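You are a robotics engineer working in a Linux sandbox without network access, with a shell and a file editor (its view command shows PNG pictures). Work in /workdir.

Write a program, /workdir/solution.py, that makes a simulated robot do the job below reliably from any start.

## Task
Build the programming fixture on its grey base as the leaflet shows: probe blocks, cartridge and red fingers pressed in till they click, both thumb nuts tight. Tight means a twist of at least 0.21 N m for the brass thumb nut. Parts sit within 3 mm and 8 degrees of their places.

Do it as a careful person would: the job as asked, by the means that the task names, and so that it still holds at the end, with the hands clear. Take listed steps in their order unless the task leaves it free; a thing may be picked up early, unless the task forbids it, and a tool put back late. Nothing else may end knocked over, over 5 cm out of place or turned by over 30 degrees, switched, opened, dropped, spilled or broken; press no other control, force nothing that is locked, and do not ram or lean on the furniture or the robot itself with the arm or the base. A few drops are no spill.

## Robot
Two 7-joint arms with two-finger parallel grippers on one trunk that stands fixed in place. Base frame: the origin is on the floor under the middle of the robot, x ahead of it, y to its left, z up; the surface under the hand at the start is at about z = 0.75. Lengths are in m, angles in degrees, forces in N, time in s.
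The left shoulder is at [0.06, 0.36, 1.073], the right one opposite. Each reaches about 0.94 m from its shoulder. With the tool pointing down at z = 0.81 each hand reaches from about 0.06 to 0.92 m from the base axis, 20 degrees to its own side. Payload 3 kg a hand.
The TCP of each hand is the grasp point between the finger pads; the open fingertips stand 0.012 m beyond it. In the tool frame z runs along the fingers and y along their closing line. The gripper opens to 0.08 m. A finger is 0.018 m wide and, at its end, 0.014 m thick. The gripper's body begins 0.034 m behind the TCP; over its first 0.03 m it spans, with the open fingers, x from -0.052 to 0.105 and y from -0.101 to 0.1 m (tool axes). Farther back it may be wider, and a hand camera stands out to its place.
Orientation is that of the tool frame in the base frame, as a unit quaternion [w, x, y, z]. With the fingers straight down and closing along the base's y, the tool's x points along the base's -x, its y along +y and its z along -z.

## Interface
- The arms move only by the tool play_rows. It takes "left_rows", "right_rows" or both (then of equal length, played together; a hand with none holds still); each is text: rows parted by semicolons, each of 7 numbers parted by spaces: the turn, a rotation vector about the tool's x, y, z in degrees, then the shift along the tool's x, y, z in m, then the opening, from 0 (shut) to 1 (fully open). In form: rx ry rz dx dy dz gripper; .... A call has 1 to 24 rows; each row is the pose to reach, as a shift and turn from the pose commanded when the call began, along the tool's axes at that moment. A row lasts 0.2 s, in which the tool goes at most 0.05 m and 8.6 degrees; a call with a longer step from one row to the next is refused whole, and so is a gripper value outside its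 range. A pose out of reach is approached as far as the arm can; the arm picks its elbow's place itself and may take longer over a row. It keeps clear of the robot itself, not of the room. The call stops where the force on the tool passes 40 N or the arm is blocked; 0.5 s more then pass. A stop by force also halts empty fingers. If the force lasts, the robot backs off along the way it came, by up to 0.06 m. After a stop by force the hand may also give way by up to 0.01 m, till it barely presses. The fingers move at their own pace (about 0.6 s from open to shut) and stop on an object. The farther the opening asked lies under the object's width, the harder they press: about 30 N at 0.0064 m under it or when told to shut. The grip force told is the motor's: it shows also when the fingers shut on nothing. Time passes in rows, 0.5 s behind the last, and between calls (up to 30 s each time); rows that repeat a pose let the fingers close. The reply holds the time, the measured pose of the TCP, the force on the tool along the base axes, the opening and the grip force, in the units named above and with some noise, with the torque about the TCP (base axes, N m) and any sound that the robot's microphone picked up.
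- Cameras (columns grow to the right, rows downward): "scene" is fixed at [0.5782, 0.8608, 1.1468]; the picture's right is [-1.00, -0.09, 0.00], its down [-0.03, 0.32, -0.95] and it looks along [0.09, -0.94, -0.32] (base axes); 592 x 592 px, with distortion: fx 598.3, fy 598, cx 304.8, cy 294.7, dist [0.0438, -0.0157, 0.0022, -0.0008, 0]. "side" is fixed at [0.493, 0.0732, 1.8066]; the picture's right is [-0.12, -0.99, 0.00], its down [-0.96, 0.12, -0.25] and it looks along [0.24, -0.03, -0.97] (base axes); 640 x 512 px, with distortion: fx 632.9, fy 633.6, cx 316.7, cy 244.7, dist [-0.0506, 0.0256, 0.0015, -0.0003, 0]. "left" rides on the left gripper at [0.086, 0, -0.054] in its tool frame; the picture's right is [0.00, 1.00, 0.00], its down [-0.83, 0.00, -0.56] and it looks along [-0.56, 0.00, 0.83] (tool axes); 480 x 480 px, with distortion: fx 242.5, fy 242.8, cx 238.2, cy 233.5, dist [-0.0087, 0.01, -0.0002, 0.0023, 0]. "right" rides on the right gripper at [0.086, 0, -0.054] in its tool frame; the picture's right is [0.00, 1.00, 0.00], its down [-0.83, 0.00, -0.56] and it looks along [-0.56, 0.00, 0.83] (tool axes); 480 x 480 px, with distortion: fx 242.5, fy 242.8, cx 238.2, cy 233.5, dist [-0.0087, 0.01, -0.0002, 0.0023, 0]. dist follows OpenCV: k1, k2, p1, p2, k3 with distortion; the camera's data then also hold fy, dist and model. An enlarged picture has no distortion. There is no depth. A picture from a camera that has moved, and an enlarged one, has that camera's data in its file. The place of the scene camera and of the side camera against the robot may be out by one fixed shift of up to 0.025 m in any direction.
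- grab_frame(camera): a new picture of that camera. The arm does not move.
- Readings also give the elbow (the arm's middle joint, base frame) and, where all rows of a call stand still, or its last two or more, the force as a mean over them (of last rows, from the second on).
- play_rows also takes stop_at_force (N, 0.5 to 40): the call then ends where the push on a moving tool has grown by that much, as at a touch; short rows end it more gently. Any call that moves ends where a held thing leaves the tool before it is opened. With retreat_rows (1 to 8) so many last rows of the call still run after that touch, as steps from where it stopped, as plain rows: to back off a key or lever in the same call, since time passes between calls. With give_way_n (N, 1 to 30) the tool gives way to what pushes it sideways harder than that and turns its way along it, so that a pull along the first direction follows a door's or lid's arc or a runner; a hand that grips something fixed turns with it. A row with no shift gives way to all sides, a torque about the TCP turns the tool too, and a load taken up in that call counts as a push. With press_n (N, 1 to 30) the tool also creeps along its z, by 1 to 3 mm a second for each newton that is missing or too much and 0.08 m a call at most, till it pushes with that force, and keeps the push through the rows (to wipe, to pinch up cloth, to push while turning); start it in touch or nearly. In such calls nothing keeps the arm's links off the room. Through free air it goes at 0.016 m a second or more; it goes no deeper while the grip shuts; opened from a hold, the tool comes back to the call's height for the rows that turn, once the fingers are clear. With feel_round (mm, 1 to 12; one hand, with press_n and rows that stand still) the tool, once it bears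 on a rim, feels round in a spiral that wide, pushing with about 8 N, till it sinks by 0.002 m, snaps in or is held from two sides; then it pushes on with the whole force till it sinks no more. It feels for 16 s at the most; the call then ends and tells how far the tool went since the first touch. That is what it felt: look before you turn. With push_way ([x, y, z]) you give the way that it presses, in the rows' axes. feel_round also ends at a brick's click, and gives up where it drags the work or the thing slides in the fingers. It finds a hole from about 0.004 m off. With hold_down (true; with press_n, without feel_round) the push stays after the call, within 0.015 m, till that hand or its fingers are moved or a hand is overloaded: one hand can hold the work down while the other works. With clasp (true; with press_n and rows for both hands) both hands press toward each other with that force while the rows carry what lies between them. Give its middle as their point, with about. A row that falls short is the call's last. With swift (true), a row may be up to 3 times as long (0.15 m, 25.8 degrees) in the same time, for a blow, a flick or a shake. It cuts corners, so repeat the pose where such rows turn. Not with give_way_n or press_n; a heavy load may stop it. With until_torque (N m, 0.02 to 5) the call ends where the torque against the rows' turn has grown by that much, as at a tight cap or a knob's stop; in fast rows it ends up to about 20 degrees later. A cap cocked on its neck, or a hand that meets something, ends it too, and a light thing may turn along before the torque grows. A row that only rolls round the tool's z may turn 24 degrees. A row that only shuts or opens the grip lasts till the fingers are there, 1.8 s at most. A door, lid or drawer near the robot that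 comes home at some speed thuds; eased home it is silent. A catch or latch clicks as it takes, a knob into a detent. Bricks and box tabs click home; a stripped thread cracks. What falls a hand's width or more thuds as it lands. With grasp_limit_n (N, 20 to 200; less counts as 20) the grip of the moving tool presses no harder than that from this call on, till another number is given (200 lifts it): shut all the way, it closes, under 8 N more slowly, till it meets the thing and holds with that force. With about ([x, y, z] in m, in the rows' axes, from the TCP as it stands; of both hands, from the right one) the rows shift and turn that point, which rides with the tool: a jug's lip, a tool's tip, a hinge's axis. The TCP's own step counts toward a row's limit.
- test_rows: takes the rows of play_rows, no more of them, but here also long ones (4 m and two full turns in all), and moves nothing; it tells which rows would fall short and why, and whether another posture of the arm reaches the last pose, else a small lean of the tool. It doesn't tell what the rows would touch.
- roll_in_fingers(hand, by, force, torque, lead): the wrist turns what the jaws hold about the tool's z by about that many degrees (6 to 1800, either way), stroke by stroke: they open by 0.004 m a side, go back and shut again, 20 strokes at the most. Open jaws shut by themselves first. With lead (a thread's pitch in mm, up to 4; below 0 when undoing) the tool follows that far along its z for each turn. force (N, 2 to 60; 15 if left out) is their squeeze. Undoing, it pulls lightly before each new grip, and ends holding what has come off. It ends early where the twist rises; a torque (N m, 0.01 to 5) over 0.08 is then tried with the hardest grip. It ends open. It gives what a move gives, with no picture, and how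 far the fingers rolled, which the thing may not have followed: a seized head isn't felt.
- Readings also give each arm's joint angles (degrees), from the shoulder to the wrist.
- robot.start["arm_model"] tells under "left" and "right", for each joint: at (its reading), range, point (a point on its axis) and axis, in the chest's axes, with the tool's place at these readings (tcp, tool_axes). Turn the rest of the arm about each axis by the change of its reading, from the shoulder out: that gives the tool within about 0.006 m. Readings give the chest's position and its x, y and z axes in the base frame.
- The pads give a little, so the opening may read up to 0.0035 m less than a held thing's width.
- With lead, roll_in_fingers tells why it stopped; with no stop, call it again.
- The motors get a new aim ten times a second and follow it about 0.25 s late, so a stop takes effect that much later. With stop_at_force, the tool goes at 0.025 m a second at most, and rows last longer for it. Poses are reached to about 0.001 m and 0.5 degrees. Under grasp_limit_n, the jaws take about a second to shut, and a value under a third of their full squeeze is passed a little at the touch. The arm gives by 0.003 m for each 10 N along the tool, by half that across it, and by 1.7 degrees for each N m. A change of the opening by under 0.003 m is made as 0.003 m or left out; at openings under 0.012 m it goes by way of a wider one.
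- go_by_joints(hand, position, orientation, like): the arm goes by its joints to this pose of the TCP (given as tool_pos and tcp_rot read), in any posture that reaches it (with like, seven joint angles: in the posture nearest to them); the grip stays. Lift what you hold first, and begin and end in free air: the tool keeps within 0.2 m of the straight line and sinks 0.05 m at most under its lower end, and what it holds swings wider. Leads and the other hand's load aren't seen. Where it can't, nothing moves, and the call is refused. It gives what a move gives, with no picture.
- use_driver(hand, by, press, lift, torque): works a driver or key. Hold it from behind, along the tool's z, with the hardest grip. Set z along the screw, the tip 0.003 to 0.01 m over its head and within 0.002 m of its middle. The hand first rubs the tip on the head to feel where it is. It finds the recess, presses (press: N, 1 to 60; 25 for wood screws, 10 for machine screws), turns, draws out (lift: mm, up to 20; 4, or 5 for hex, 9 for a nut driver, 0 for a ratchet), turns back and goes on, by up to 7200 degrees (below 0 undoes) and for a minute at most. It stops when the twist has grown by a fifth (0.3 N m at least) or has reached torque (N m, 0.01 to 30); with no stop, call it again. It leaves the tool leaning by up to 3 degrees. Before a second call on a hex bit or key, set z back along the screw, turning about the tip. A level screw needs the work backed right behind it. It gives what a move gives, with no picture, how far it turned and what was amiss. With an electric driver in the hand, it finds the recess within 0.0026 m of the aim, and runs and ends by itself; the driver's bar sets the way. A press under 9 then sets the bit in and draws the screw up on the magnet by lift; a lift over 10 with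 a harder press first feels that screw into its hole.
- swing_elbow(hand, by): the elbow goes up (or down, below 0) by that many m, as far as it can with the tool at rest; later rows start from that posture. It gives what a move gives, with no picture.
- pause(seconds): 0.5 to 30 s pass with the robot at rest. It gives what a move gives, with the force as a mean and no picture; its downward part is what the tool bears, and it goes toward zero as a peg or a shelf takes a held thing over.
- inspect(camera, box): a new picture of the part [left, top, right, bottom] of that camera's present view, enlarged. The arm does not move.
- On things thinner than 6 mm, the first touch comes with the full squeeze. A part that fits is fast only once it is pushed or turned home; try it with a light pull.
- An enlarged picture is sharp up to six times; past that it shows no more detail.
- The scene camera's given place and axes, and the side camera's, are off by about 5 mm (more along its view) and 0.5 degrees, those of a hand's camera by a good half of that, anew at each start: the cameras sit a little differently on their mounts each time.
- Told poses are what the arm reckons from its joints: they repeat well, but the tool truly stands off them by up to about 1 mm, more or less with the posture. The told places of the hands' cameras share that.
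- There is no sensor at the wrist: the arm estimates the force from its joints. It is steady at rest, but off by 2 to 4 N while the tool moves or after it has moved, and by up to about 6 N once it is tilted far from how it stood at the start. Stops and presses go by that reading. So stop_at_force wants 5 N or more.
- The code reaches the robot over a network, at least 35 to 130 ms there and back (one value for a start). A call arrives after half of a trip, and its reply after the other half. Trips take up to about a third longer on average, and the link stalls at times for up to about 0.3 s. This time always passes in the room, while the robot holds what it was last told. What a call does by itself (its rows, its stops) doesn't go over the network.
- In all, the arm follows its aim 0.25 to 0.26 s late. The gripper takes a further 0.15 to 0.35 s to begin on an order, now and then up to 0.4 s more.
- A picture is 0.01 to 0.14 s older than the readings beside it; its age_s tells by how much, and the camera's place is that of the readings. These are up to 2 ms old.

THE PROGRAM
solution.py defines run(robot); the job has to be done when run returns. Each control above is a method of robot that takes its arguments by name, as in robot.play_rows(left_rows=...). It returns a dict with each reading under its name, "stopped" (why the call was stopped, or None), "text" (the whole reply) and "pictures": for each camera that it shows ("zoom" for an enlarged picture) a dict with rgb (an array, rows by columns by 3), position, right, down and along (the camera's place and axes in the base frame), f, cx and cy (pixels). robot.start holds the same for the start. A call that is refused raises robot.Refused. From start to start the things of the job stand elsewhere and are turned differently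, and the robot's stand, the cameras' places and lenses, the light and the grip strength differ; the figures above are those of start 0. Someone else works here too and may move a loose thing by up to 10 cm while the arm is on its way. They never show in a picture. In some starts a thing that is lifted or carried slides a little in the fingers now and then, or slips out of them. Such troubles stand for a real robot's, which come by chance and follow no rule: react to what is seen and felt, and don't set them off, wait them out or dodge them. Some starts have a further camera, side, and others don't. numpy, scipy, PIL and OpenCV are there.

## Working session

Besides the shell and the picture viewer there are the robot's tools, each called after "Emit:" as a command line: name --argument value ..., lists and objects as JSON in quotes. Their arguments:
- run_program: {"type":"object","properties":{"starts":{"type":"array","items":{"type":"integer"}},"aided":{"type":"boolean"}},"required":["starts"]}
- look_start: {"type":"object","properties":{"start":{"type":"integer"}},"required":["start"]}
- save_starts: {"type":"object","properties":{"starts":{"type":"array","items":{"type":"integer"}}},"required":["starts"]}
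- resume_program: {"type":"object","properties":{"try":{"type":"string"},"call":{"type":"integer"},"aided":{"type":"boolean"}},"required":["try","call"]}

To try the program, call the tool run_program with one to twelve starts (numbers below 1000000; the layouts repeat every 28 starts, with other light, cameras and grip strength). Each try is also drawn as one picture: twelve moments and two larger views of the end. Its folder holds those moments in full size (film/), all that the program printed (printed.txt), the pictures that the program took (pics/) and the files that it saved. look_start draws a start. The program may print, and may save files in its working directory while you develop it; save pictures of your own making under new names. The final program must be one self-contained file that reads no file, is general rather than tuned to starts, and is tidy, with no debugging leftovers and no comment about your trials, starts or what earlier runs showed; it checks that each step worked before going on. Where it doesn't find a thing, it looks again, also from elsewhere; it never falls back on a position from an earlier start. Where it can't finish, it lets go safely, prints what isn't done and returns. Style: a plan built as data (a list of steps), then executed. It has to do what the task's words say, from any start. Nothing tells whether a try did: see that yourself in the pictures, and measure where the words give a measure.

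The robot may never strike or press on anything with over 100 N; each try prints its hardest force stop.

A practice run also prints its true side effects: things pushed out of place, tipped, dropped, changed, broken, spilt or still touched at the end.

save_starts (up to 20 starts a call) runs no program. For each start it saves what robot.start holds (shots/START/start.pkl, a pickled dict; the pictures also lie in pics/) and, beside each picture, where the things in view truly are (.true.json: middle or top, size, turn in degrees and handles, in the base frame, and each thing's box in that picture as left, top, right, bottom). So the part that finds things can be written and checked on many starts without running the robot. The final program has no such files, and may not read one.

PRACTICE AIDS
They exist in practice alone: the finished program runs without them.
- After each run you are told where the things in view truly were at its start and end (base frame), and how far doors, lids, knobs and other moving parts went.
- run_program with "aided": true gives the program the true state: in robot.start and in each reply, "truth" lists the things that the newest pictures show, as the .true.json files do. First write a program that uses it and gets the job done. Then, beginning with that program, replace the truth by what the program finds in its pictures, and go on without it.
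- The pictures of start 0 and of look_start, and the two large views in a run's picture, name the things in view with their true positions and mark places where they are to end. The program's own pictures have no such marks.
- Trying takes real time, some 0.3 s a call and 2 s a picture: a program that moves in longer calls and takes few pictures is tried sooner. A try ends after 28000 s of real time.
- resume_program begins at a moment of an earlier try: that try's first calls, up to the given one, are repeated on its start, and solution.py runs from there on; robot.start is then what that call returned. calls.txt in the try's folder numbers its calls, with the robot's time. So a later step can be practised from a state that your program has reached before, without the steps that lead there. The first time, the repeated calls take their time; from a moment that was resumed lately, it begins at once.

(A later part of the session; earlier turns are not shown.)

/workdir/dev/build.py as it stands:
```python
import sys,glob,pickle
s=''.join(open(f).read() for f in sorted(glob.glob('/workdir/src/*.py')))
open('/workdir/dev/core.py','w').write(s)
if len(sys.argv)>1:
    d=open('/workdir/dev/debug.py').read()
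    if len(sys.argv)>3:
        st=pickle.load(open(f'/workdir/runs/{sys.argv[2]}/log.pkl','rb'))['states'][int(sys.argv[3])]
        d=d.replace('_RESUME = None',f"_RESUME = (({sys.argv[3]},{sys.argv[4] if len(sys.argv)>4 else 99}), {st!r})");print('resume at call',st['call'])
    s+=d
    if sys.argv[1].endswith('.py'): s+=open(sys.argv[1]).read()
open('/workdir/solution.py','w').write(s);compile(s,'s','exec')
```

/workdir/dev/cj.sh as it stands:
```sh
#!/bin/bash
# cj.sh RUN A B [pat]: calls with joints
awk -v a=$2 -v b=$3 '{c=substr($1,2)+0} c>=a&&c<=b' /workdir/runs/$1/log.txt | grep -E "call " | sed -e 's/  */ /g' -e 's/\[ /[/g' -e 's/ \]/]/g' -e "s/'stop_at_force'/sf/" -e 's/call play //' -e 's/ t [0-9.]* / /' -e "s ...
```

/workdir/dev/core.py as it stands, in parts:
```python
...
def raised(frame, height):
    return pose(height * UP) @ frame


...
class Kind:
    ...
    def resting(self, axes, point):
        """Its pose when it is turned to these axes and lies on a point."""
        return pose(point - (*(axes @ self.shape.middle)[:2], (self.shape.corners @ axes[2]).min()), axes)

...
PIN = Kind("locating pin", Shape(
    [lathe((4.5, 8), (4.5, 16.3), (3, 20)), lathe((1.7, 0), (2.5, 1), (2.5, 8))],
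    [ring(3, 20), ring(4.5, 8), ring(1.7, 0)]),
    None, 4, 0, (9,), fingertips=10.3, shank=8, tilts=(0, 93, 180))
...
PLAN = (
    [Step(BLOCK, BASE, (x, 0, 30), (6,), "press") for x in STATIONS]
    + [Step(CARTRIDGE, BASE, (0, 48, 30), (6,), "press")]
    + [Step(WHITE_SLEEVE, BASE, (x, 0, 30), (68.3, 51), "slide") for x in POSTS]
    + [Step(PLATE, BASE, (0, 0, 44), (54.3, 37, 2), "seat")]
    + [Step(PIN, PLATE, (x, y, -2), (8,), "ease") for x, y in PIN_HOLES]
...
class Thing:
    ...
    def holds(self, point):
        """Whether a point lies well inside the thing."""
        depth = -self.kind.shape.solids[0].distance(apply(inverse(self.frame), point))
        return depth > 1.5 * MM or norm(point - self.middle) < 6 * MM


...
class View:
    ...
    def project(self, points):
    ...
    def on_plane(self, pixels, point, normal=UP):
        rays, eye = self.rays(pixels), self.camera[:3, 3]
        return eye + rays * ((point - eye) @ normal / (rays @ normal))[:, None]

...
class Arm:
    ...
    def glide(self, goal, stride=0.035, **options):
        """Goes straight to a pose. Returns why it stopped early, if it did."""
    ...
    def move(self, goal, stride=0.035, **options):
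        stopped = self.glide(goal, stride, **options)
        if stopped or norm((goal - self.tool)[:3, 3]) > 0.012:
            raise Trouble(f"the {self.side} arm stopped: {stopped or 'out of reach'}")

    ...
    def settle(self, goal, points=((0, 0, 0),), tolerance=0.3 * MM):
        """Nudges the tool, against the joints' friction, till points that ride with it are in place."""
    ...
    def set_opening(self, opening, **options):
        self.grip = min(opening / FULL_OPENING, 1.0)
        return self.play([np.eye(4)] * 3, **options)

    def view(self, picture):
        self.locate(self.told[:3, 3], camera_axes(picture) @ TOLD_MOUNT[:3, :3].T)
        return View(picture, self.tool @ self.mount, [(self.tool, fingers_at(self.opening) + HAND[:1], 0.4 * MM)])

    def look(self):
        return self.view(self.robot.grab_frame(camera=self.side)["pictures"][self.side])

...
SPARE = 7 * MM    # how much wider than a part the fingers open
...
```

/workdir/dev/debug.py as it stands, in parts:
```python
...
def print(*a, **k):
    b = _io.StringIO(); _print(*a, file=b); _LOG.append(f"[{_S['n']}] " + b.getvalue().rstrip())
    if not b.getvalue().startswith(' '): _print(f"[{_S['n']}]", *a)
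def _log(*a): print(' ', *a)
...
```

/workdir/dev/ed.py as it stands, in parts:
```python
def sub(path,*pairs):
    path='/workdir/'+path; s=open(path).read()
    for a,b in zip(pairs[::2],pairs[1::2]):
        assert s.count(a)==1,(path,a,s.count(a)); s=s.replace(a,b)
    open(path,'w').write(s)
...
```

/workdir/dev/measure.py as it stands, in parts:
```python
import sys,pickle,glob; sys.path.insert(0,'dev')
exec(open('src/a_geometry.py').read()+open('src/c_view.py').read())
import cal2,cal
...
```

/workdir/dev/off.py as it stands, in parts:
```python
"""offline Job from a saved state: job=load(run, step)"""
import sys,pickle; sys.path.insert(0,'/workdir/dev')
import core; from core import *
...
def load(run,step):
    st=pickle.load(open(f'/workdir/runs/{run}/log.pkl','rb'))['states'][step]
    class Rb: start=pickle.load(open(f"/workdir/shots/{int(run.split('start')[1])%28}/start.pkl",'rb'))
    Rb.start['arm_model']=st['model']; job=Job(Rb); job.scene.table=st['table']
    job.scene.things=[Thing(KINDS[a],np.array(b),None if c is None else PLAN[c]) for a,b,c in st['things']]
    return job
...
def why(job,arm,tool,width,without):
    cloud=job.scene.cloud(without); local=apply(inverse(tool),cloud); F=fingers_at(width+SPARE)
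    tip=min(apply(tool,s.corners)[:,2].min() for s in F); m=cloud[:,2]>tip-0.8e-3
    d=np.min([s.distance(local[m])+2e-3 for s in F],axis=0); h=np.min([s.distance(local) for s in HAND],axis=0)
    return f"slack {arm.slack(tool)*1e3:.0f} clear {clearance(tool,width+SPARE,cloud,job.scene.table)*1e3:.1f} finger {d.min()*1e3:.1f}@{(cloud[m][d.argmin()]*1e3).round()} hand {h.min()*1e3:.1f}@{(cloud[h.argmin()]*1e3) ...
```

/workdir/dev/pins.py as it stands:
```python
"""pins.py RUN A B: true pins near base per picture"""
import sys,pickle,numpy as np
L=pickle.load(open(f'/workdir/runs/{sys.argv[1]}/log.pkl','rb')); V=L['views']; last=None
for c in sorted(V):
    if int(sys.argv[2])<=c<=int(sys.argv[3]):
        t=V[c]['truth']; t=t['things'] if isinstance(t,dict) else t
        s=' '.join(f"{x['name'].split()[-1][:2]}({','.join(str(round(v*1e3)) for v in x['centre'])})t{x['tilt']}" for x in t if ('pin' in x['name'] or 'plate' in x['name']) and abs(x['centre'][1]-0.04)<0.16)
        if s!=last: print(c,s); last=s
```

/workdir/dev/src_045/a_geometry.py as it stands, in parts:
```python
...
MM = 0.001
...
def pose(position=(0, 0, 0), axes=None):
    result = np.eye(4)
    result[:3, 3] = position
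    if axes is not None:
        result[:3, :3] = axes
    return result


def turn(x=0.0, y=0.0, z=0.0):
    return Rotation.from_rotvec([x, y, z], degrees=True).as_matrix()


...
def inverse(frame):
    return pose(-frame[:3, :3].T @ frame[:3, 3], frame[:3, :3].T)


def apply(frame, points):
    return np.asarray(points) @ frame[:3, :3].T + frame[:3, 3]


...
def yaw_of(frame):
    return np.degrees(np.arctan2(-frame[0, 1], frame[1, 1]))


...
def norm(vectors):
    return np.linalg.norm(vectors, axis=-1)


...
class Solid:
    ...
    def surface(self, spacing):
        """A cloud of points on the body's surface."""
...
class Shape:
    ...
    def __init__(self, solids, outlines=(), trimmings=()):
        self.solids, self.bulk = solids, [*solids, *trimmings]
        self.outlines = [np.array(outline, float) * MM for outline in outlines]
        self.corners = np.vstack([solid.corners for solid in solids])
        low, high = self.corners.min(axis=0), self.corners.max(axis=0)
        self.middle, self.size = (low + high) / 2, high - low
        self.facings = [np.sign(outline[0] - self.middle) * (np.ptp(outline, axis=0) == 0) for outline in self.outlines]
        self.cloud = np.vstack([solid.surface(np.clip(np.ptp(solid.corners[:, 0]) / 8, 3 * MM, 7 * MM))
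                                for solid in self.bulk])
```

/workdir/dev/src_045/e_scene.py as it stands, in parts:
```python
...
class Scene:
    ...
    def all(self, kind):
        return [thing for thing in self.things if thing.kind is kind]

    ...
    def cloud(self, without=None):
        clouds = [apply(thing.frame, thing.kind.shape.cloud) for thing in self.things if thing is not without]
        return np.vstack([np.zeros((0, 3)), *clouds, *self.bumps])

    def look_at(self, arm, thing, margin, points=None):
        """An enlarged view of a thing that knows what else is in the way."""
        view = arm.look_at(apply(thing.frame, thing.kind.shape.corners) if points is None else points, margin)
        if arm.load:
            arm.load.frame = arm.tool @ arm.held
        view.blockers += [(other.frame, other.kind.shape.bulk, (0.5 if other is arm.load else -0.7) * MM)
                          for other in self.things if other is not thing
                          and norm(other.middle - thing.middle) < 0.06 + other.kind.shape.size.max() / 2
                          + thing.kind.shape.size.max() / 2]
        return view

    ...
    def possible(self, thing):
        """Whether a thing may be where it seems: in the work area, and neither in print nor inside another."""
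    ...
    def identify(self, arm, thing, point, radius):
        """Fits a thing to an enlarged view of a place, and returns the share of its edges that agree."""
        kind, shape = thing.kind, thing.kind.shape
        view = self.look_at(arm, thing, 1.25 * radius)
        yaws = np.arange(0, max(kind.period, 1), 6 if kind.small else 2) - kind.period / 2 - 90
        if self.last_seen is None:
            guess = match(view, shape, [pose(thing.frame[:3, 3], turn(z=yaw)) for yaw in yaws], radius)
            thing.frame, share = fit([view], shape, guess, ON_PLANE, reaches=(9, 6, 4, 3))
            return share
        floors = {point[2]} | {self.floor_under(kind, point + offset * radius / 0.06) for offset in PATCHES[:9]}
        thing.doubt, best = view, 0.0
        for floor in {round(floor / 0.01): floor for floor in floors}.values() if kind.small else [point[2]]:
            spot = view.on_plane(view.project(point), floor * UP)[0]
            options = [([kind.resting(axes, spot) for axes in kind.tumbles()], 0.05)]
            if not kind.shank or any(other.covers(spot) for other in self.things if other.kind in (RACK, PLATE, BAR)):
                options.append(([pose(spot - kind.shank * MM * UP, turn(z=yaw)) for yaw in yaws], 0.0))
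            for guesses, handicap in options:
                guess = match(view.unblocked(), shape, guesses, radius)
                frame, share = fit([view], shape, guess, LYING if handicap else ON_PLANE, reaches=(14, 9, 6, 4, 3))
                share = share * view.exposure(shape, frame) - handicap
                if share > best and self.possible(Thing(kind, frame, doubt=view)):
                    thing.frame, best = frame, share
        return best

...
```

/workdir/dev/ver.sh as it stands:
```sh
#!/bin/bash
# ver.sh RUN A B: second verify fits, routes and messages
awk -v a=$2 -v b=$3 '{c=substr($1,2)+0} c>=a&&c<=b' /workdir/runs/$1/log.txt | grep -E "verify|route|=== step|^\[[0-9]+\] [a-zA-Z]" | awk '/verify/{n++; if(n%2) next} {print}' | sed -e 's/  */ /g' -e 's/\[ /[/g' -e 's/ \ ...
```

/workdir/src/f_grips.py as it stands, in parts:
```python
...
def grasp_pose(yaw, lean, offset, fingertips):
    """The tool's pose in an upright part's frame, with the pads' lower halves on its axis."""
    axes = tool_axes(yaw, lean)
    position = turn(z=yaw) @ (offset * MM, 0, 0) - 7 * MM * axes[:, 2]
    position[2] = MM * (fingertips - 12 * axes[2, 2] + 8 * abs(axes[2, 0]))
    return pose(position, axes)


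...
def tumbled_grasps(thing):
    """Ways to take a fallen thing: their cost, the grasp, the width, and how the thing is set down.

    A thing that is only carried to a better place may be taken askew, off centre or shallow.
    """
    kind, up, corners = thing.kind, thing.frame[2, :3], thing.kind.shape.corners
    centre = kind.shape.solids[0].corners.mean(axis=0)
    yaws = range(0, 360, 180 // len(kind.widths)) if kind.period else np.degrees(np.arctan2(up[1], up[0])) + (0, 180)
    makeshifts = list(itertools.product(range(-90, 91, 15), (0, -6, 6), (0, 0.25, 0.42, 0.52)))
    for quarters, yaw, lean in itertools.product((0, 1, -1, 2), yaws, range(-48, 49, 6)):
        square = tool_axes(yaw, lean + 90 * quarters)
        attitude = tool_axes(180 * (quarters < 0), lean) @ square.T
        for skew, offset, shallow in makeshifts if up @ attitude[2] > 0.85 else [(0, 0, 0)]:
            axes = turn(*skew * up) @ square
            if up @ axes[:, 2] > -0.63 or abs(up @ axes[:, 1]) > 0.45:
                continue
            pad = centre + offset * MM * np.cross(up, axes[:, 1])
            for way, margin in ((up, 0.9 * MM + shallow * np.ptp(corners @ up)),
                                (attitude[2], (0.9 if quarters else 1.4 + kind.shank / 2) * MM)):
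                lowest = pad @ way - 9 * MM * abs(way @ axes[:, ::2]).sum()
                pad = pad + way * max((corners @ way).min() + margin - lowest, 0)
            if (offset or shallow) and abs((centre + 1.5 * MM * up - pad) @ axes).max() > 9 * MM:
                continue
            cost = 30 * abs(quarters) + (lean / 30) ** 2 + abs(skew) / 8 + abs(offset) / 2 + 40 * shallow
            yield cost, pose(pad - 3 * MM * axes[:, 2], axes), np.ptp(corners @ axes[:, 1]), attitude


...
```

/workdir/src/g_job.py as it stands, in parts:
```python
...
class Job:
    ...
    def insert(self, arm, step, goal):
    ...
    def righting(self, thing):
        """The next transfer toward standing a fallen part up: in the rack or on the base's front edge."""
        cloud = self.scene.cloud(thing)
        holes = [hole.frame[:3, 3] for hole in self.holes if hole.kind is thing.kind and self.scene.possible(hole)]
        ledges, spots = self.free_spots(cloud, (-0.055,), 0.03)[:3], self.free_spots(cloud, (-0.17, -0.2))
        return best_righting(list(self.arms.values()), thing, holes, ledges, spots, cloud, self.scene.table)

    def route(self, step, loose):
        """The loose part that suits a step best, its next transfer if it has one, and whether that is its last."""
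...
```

Emit:
resume_program --try "045_start68" --call 1375 --aided true

```text
start 68: the program ran to its end; ended at 2028 s after 1195 calls; force stops 0; side effects: none; picture: runs/047_start68/film.png
truly, at the start (base frame, m): cream nest plate middle [0.642, 0.371, 0.769], turned -94.0 degrees; orange pressure bar middle [0.747, 0.364, 0.77], turned -94.0 degrees; short white sleeve middle [0.842, 0.437, 0.761], turned -94.0 degrees; long black sleeve middle [0.839, 0.385, 0.766], turned -94.0 degrees; short white sleeve middle [0.836, 0.333, 0.761], turned -94.0 degrees; long black sleeve middle [0.832, 0.281, 0.766], turned -94.0 degrees; steel locating pin middle [0.825, -0.179, 0.782], turned -86.0 degrees; steel locating pin middle [0.828, -0.219, 0.782], turned -86.0 degrees; steel locating pin middle [0.83, -0.259, 0.782], turned -86.0 degrees; steel locating pin middle [0.833, -0.298, 0.782], turned -86.0 degrees; brown probe block middle [0.725, -0.147, 0.762], turned -75.0 degrees; red pressure finger middle [0.836, -0.338, 0.773], turned -86.0 degrees; brass thumb nut middle [0.677, -0.141, 0.757], turned -84.0 degrees; brown probe block middle [0.747, -0.287, 0.762], turned -94.0 degrees; red pressure finger middle [0.839, -0.378, 0.773], turned -86.0 degrees; brass thumb nut middle [0.588, -0.137, 0.757], turned -114.0 degrees
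truly, at the end (base frame, m): cream nest plate middle [0.771, 0.04, 0.797], turned 90.0 degrees; orange pressure bar middle [0.747, 0.364, 0.77], turned -94.0 degrees; short white sleeve middle [0.77, -0.042, 0.787], turned -124.0 degrees; long black sleeve middle [0.839, 0.385, 0.766], turned -94.0 degrees; short white sleeve middle [0.77, 0.122, 0.787], turned -115.0 degrees; long black sleeve middle [0.832, 0.281, 0.766], turned -94.0 degrees; steel locating pin middle [0.751, 0.081, 0.802], turned -88.0 degrees; steel locating pin middle [0.751, 0.017, 0.802], turned -111.0 degrees; steel locating pin middle [0.778, -0.069, 0.758], turned -79.0 degrees; steel locating pin middle [0.79, -0.001, 0.802], turned -141.0 degrees; brown probe block middle [0.77, 0.072, 0.792], turned -90.0 degrees; red pressure finger middle [0.836, -0.338, 0.773], turned -86.0 degrees; brass thumb nut middle [0.677, -0.141, 0.757], turned -84.0 degrees; brown probe block middle [0.77, 0.008, 0.792], turned -90.0 degrees; red pressure finger middle [0.839, -0.378, 0.773], turned -86.0 degrees; brass thumb nut middle [0.588, -0.137, 0.757], turned -114.0 degrees
[1401] the fingers met something on their way to the locating pin
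[1655] no hand can get at the locating pin
[2096] the fingers missed the locating pin
[2134] no hand can get at the locating pin
[2558] no locating pin is to be found
[2570] not done: locating pin at (23, -20, -2) mm on the nest plate
real 1296
```

```bash
cd /workdir; W=170 dev/ver.sh 047_start68 1375 2600 | grep -E "route|true-err \[-?[0-9] -?[0-9] -?[0-9]\]" | head -24; python3 dev/pins.py 047_start68 1375 2570 | sed 's/pl([^)]*)t0 pi(751,81,802)t0 pi(751,17,802)t0//' | head; c=$(grep "route none" runs/047_start68/log.txt | head -1 | tr -d '[' | cut -d']' -f1); dev/cj.sh 047_start68 $c $((c+8))
```

```text
[1392] route [787 -73 760] right tilt 0 final False goal [824 -178 772] 0 cost 60 width 0 lean 24 yaw 78 -> 15 slack 92 at [-1 -6 20]
[1438] fit#76 q87 [787 -73 760] tilt 0 true-err [0 -0 0] tilt 0
[1439] route none [787 -72 760]
[1487] fit#141 q87 [750 17 801] tilt 0 true-err [-0 0 -0] tilt 0
[1537] fit#213 q82 [750 17 802] tilt 0 true-err [-0 0 0] tilt 0
[1545] fit#219 q77 [790 -0 802] tilt 3 true-err [0 0 0] tilt 0
[1553] fit#225 q47 [770 -77 750] tilt 15 true-err [-7 -8 -7] tilt 80
[1649] fit#362 q84 [790 -1 802] tilt 0 true-err [0 -0 0] tilt 0
[1655] route none [778 -69 758]
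[1691] fit#427 q78 [790 -1 802] tilt 0 true-err [0 -0 0] tilt 0
[1700] fit#433 q89 [750 81 802] tilt 0 true-err [-0 0 0] tilt 0
[1749] fit#501 q83 [750 17 802] tilt 1 true-err [-0 0 0] tilt 0
[1856] fit#651 q85 [750 17 802] tilt 0 true-err [-0 0 0] tilt 0
[1865] fit#657 q88 [750 17 802] tilt 0 true-err [-0 -0 0] tilt 0
[1885] fit#683 q90 [750 80 802] tilt 0 true-err [-0 -0 0] tilt 0
[1933] fit#745 q82 [790 -1 802] tilt 0 true-err [0 -0 0] tilt 0
[2026] fit#874 q22 [783 -75 759] tilt 88 true-err [5 -6 1] tilt 80
[2079] route [773 -74 766] right tilt 83 final False goal [560 -203 754] 90 cost 61 width 0 lean -13 yaw -88 -> 110 slack 233 at [-11 6 16]
[2134] route none [778 -69 757]
[2170] fit#1060 q84 [750 17 802] tilt 0 true-err [-0 0 0] tilt 0
[2178] fit#1066 q83 [750 17 802] tilt 0 true-err [-0 0 0] tilt 0
[2228] fit#1134 q77 [750 81 802] tilt 1 true-err [-0 0 0] tilt 0
[2237] fit#1140 q87 [750 17 802] tilt 0 true-err [-0 0 0] tilt 0
[2281] fit#1207 q89 [790 -1 802] tilt 0 true-err [0 -0 0] tilt 0
1383  pi(787,-73,760)t0 pi(790,-1,802)t0
1450  pi(778,-69,758)t80 pi(790,-1,802)t0
[1440] r 20 [824 -73 899] F [0, 0, 1] g0 j4 69 j7 4.3
[1441] r 10 [842 -73 899] F [1, 0, 1] g0 j4 68 j7 47.8
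[1442] r 4 [843 -73 847] F [0, 0, 1] g0 j4 64 j7 44.7
[1444] r 10 {sf: 9} [842 -73 797] F [0, 0, 1] g0 j4 60 j7 42.3
[1445] r 20 {sf: 9} [783 -73 798] F [1, 2, 0] g0 j4 81 j7 32.3
[1446] r 6 [782 -73 847] F [0, 2, 0] g0 j4 85 j7 35.8
[1447] r 3 [782 -74 899] F [0, 2, -0] g0 j4 87 j7 40.0
```

```bash
cd /workdir; cat > /tmp/e.py <<'EOF'
import sys; sys.path.insert(0,'/workdir/dev')
from ed import *
sub('src/a_geometry.py','''                                for solid in self.bulk])
''','''                                for solid in self.bulk])

    @functools.cached_property
    def fine_cloud(self):
        return np.vstack([solid.surface(2 * MM) for solid in self.bulk])
''')
sub('src/e_scene.py','''    def look_at(self, arm, thing, margin''','''    def surroundings(self, thing):
        """The cloud of points on all other things, made finer close to this one."""
        fine = np.vstack([apply(other.frame, other.kind.shape.fine_cloud) for other in self.things if other is not thing])
        return np.vstack([self.cloud(thing), fine[norm(fine - thing.middle) < 0.04]])

    def look_at(self, arm, thing, margin''',
'''                if share > best and self.possible(Thing(kind, frame, doubt=view)):
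''','''                known = any(other.holds(view.on_plane(view.project(apply(frame, shape.middle)), other.middle)[0])
                            for other in self.all(kind))
                if share > best and not known and self.possible(Thing(kind, frame)):
''')
sub('src/g_job.py','''        cloud = self.scene.cloud(thing)
        holes =''','''        cloud = self.scene.surroundings(thing)
        holes =''')
sub('src/f_grips.py','(0, -6, 6), (0, 0.25','(0, -5, 5, -7.5, 7.5), (0, 0.25')
EOF
python3 /tmp/e.py; python3 dev/build.py
cat > /tmp/t.py <<'EOF'
import sys; sys.path.insert(0,'/workdir/dev')
from off import *
import time
job=load('045_start68',9); S=job.scene
S.things=[t for t in S.things if t.kind is not PIN or t.step]; base=list(S.things)
job.holes=[Thing(PIN,pose((0.828,-0.219,0.772)))]
for p in ((787.6,-73),(787.6,-70.5),(820,-73),(730,-71),(790,152)):
  for tl in (0,93):
    t=Thing(PIN,PIN.resting(turn(y=tl),np.array([*p,750])*MM)); S.things=base+[t]; t0=time.time()
    _,tr,fin=job.route(PLAN[9],[t])
    if tr: T=t.frame@tr.grasp; print(p,tl,tr.arm.side,round(tr.cost),'yaw',round(yaw_of(T)),'z',T[:3,2],'head',apply(inverse(tr.grasp),(0,0,0.0125))*1e3,round(time.time()-t0,1),why(job,tr.arm,T,tr.width,t))
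    else: print(p,tl,None,round(time.time()-t0,1))
t=Thing(PIN,PIN.resting(turn(),np.array([787.6,-73,750])*MM)); S.things=base+[t]
for yaw in (80,90,-90):
  for lean in (0,12,24,36):
    lean*=np.sign(yaw); print(yaw,lean,why(job,job.arms['right'],t.frame@grasp_pose(yaw,lean,-5*np.sign(yaw),10.3),0.009,t))
EOF
python3 /tmp/t.py
```

```text
(787.6, -73) 0 right 61 yaw 75 z [ 0.05  0.2  -0.98] head [-6.59  0.    8.06] 9.6 slack 45 clear 2.3 finger 2.3@[767. -65. 762.] hand 3.0@[774. -43. 819.]
(787.6, -73) 93 None 3.6
(787.6, -70.5) 0 None 9.7
(787.6, -70.5) 93 None 3.5
(820, -73) 0 None 5.4
(820, -73) 93 None 1.8
(730, -71) 0 right 18 yaw 90 z [ 0.    0.1  -0.99] head [-7.17 -0.    6.56] 6.7 slack 81 clear 5.3 finger 5.3@[753. -65. 756.] hand 7.8@[791. -57. 800.]
(730, -71) 93 right 60 yaw 90 z [-0.    0.05 -1.  ] head [-7.07  2.26 11.4 ] 4.9 slack 72 clear 4.6 finger 4.6@[765. -76. 754.] hand 4.9@[791. -57. 800.]
(790, 152) 0 None 8.4
(790, 152) 93 None 3.5
80 0 slack 22 clear -1.4 finger 2.1@[767. -65. 762.] hand 0.8@[774. -43. 816.]
80 12 slack 41 clear 0.8 finger 2.1@[767. -65. 768.] hand 0.8@[774. -43. 825.]
80 24 slack 56 clear 2.0 finger 2.0@[767. -65. 768.] hand 2.8@[771. -46. 833.]
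80 36 slack 66 clear -0.7 finger 3.2@[767. -65. 768.] hand 7.0@[ 790. -187.  750.]
90 0 slack 21 clear -4.2 finger 5.9@[813. -65. 762.] hand -4.2@[774. -41. 822.]
90 12 slack 34 clear -4.2 finger 4.6@[807. -65. 762.] hand -4.2@[774. -43. 830.]
90 24 slack 43 clear -6.2 finger 4.7@[807. -65. 768.] hand 0.2@[ 803. -186.  780.]
90 36 slack 48 clear -11.2 finger 5.4@[807. -65. 768.] hand 0.2@[ 803. -186.  760.]
-90 0 slack -1000 clear -0.0 finger 5.9@[813. -65. 762.] hand 5.7@[771. -46. 845.]
-90 -12 slack -1000 clear -2.5 finger 4.6@[807. -65. 762.] hand 9.5@[771. -41. 848.]
-90 -24 slack 43 clear -6.2 finger 4.7@[807. -65. 768.] hand 12.1@[769. -41. 848.]
-90 -36 slack 48 clear -11.2 finger 5.4@[807. -65. 768.] hand 6.1@[ 807. -158.  780.]
```

```bash
cd /workdir; cat > dev/x_bar.py <<'EOF'

_N = 160; _enter = Job.enter; _done = []
def _bad(arm):
    arm.look(); t = _S['truth']; t = t['things'] if isinstance(t, dict) else t
    return sum('pin' in x['name'] and (x['tilt'] > 20 or abs(x['centre'][2] - 0.802) > 0.003) for x in t)
def _e(self, arm, step, goal):
    _enter(self, arm, step, goal)
    if _done or PLAN.index(step) != 12 or sum(bool(p.step) for p in self.scene.all(PIN)) < 4: return
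    _done.append(1); how = -0.5; rng = np.random.default_rng(1)
    for n in range(_N):
        T = goal @ inverse(arm.held); _log('cycle', n, how, (arm.tool - T)[:3, 3] / MM)
        arm.set_opening(arm.opening + SPARE)
        b = _bad(arm); arm.settle(T, tolerance=0.5 * MM); arm.set_opening(0)
        if b: print('E3 release', n, how, b); break
        arm.move(raised(arm.tool, 0.009), 0.003); arm.settle(raised(T, 0.009), tolerance=0.5 * MM)
        if _bad(arm): print('E3 regrip', n); break
        how = (2.0, -0.5)[n % 2]
        arm.glide(raised(arm.tool, T[2, 3] + how * MM - arm.tool[2, 3]), 1.2 * MM, stop_at_force=7)
    else: print('E3 none')
Job.enter = _e
EOF
python3 dev/build.py dev/x_bar.py
```

```text
(no output)
```

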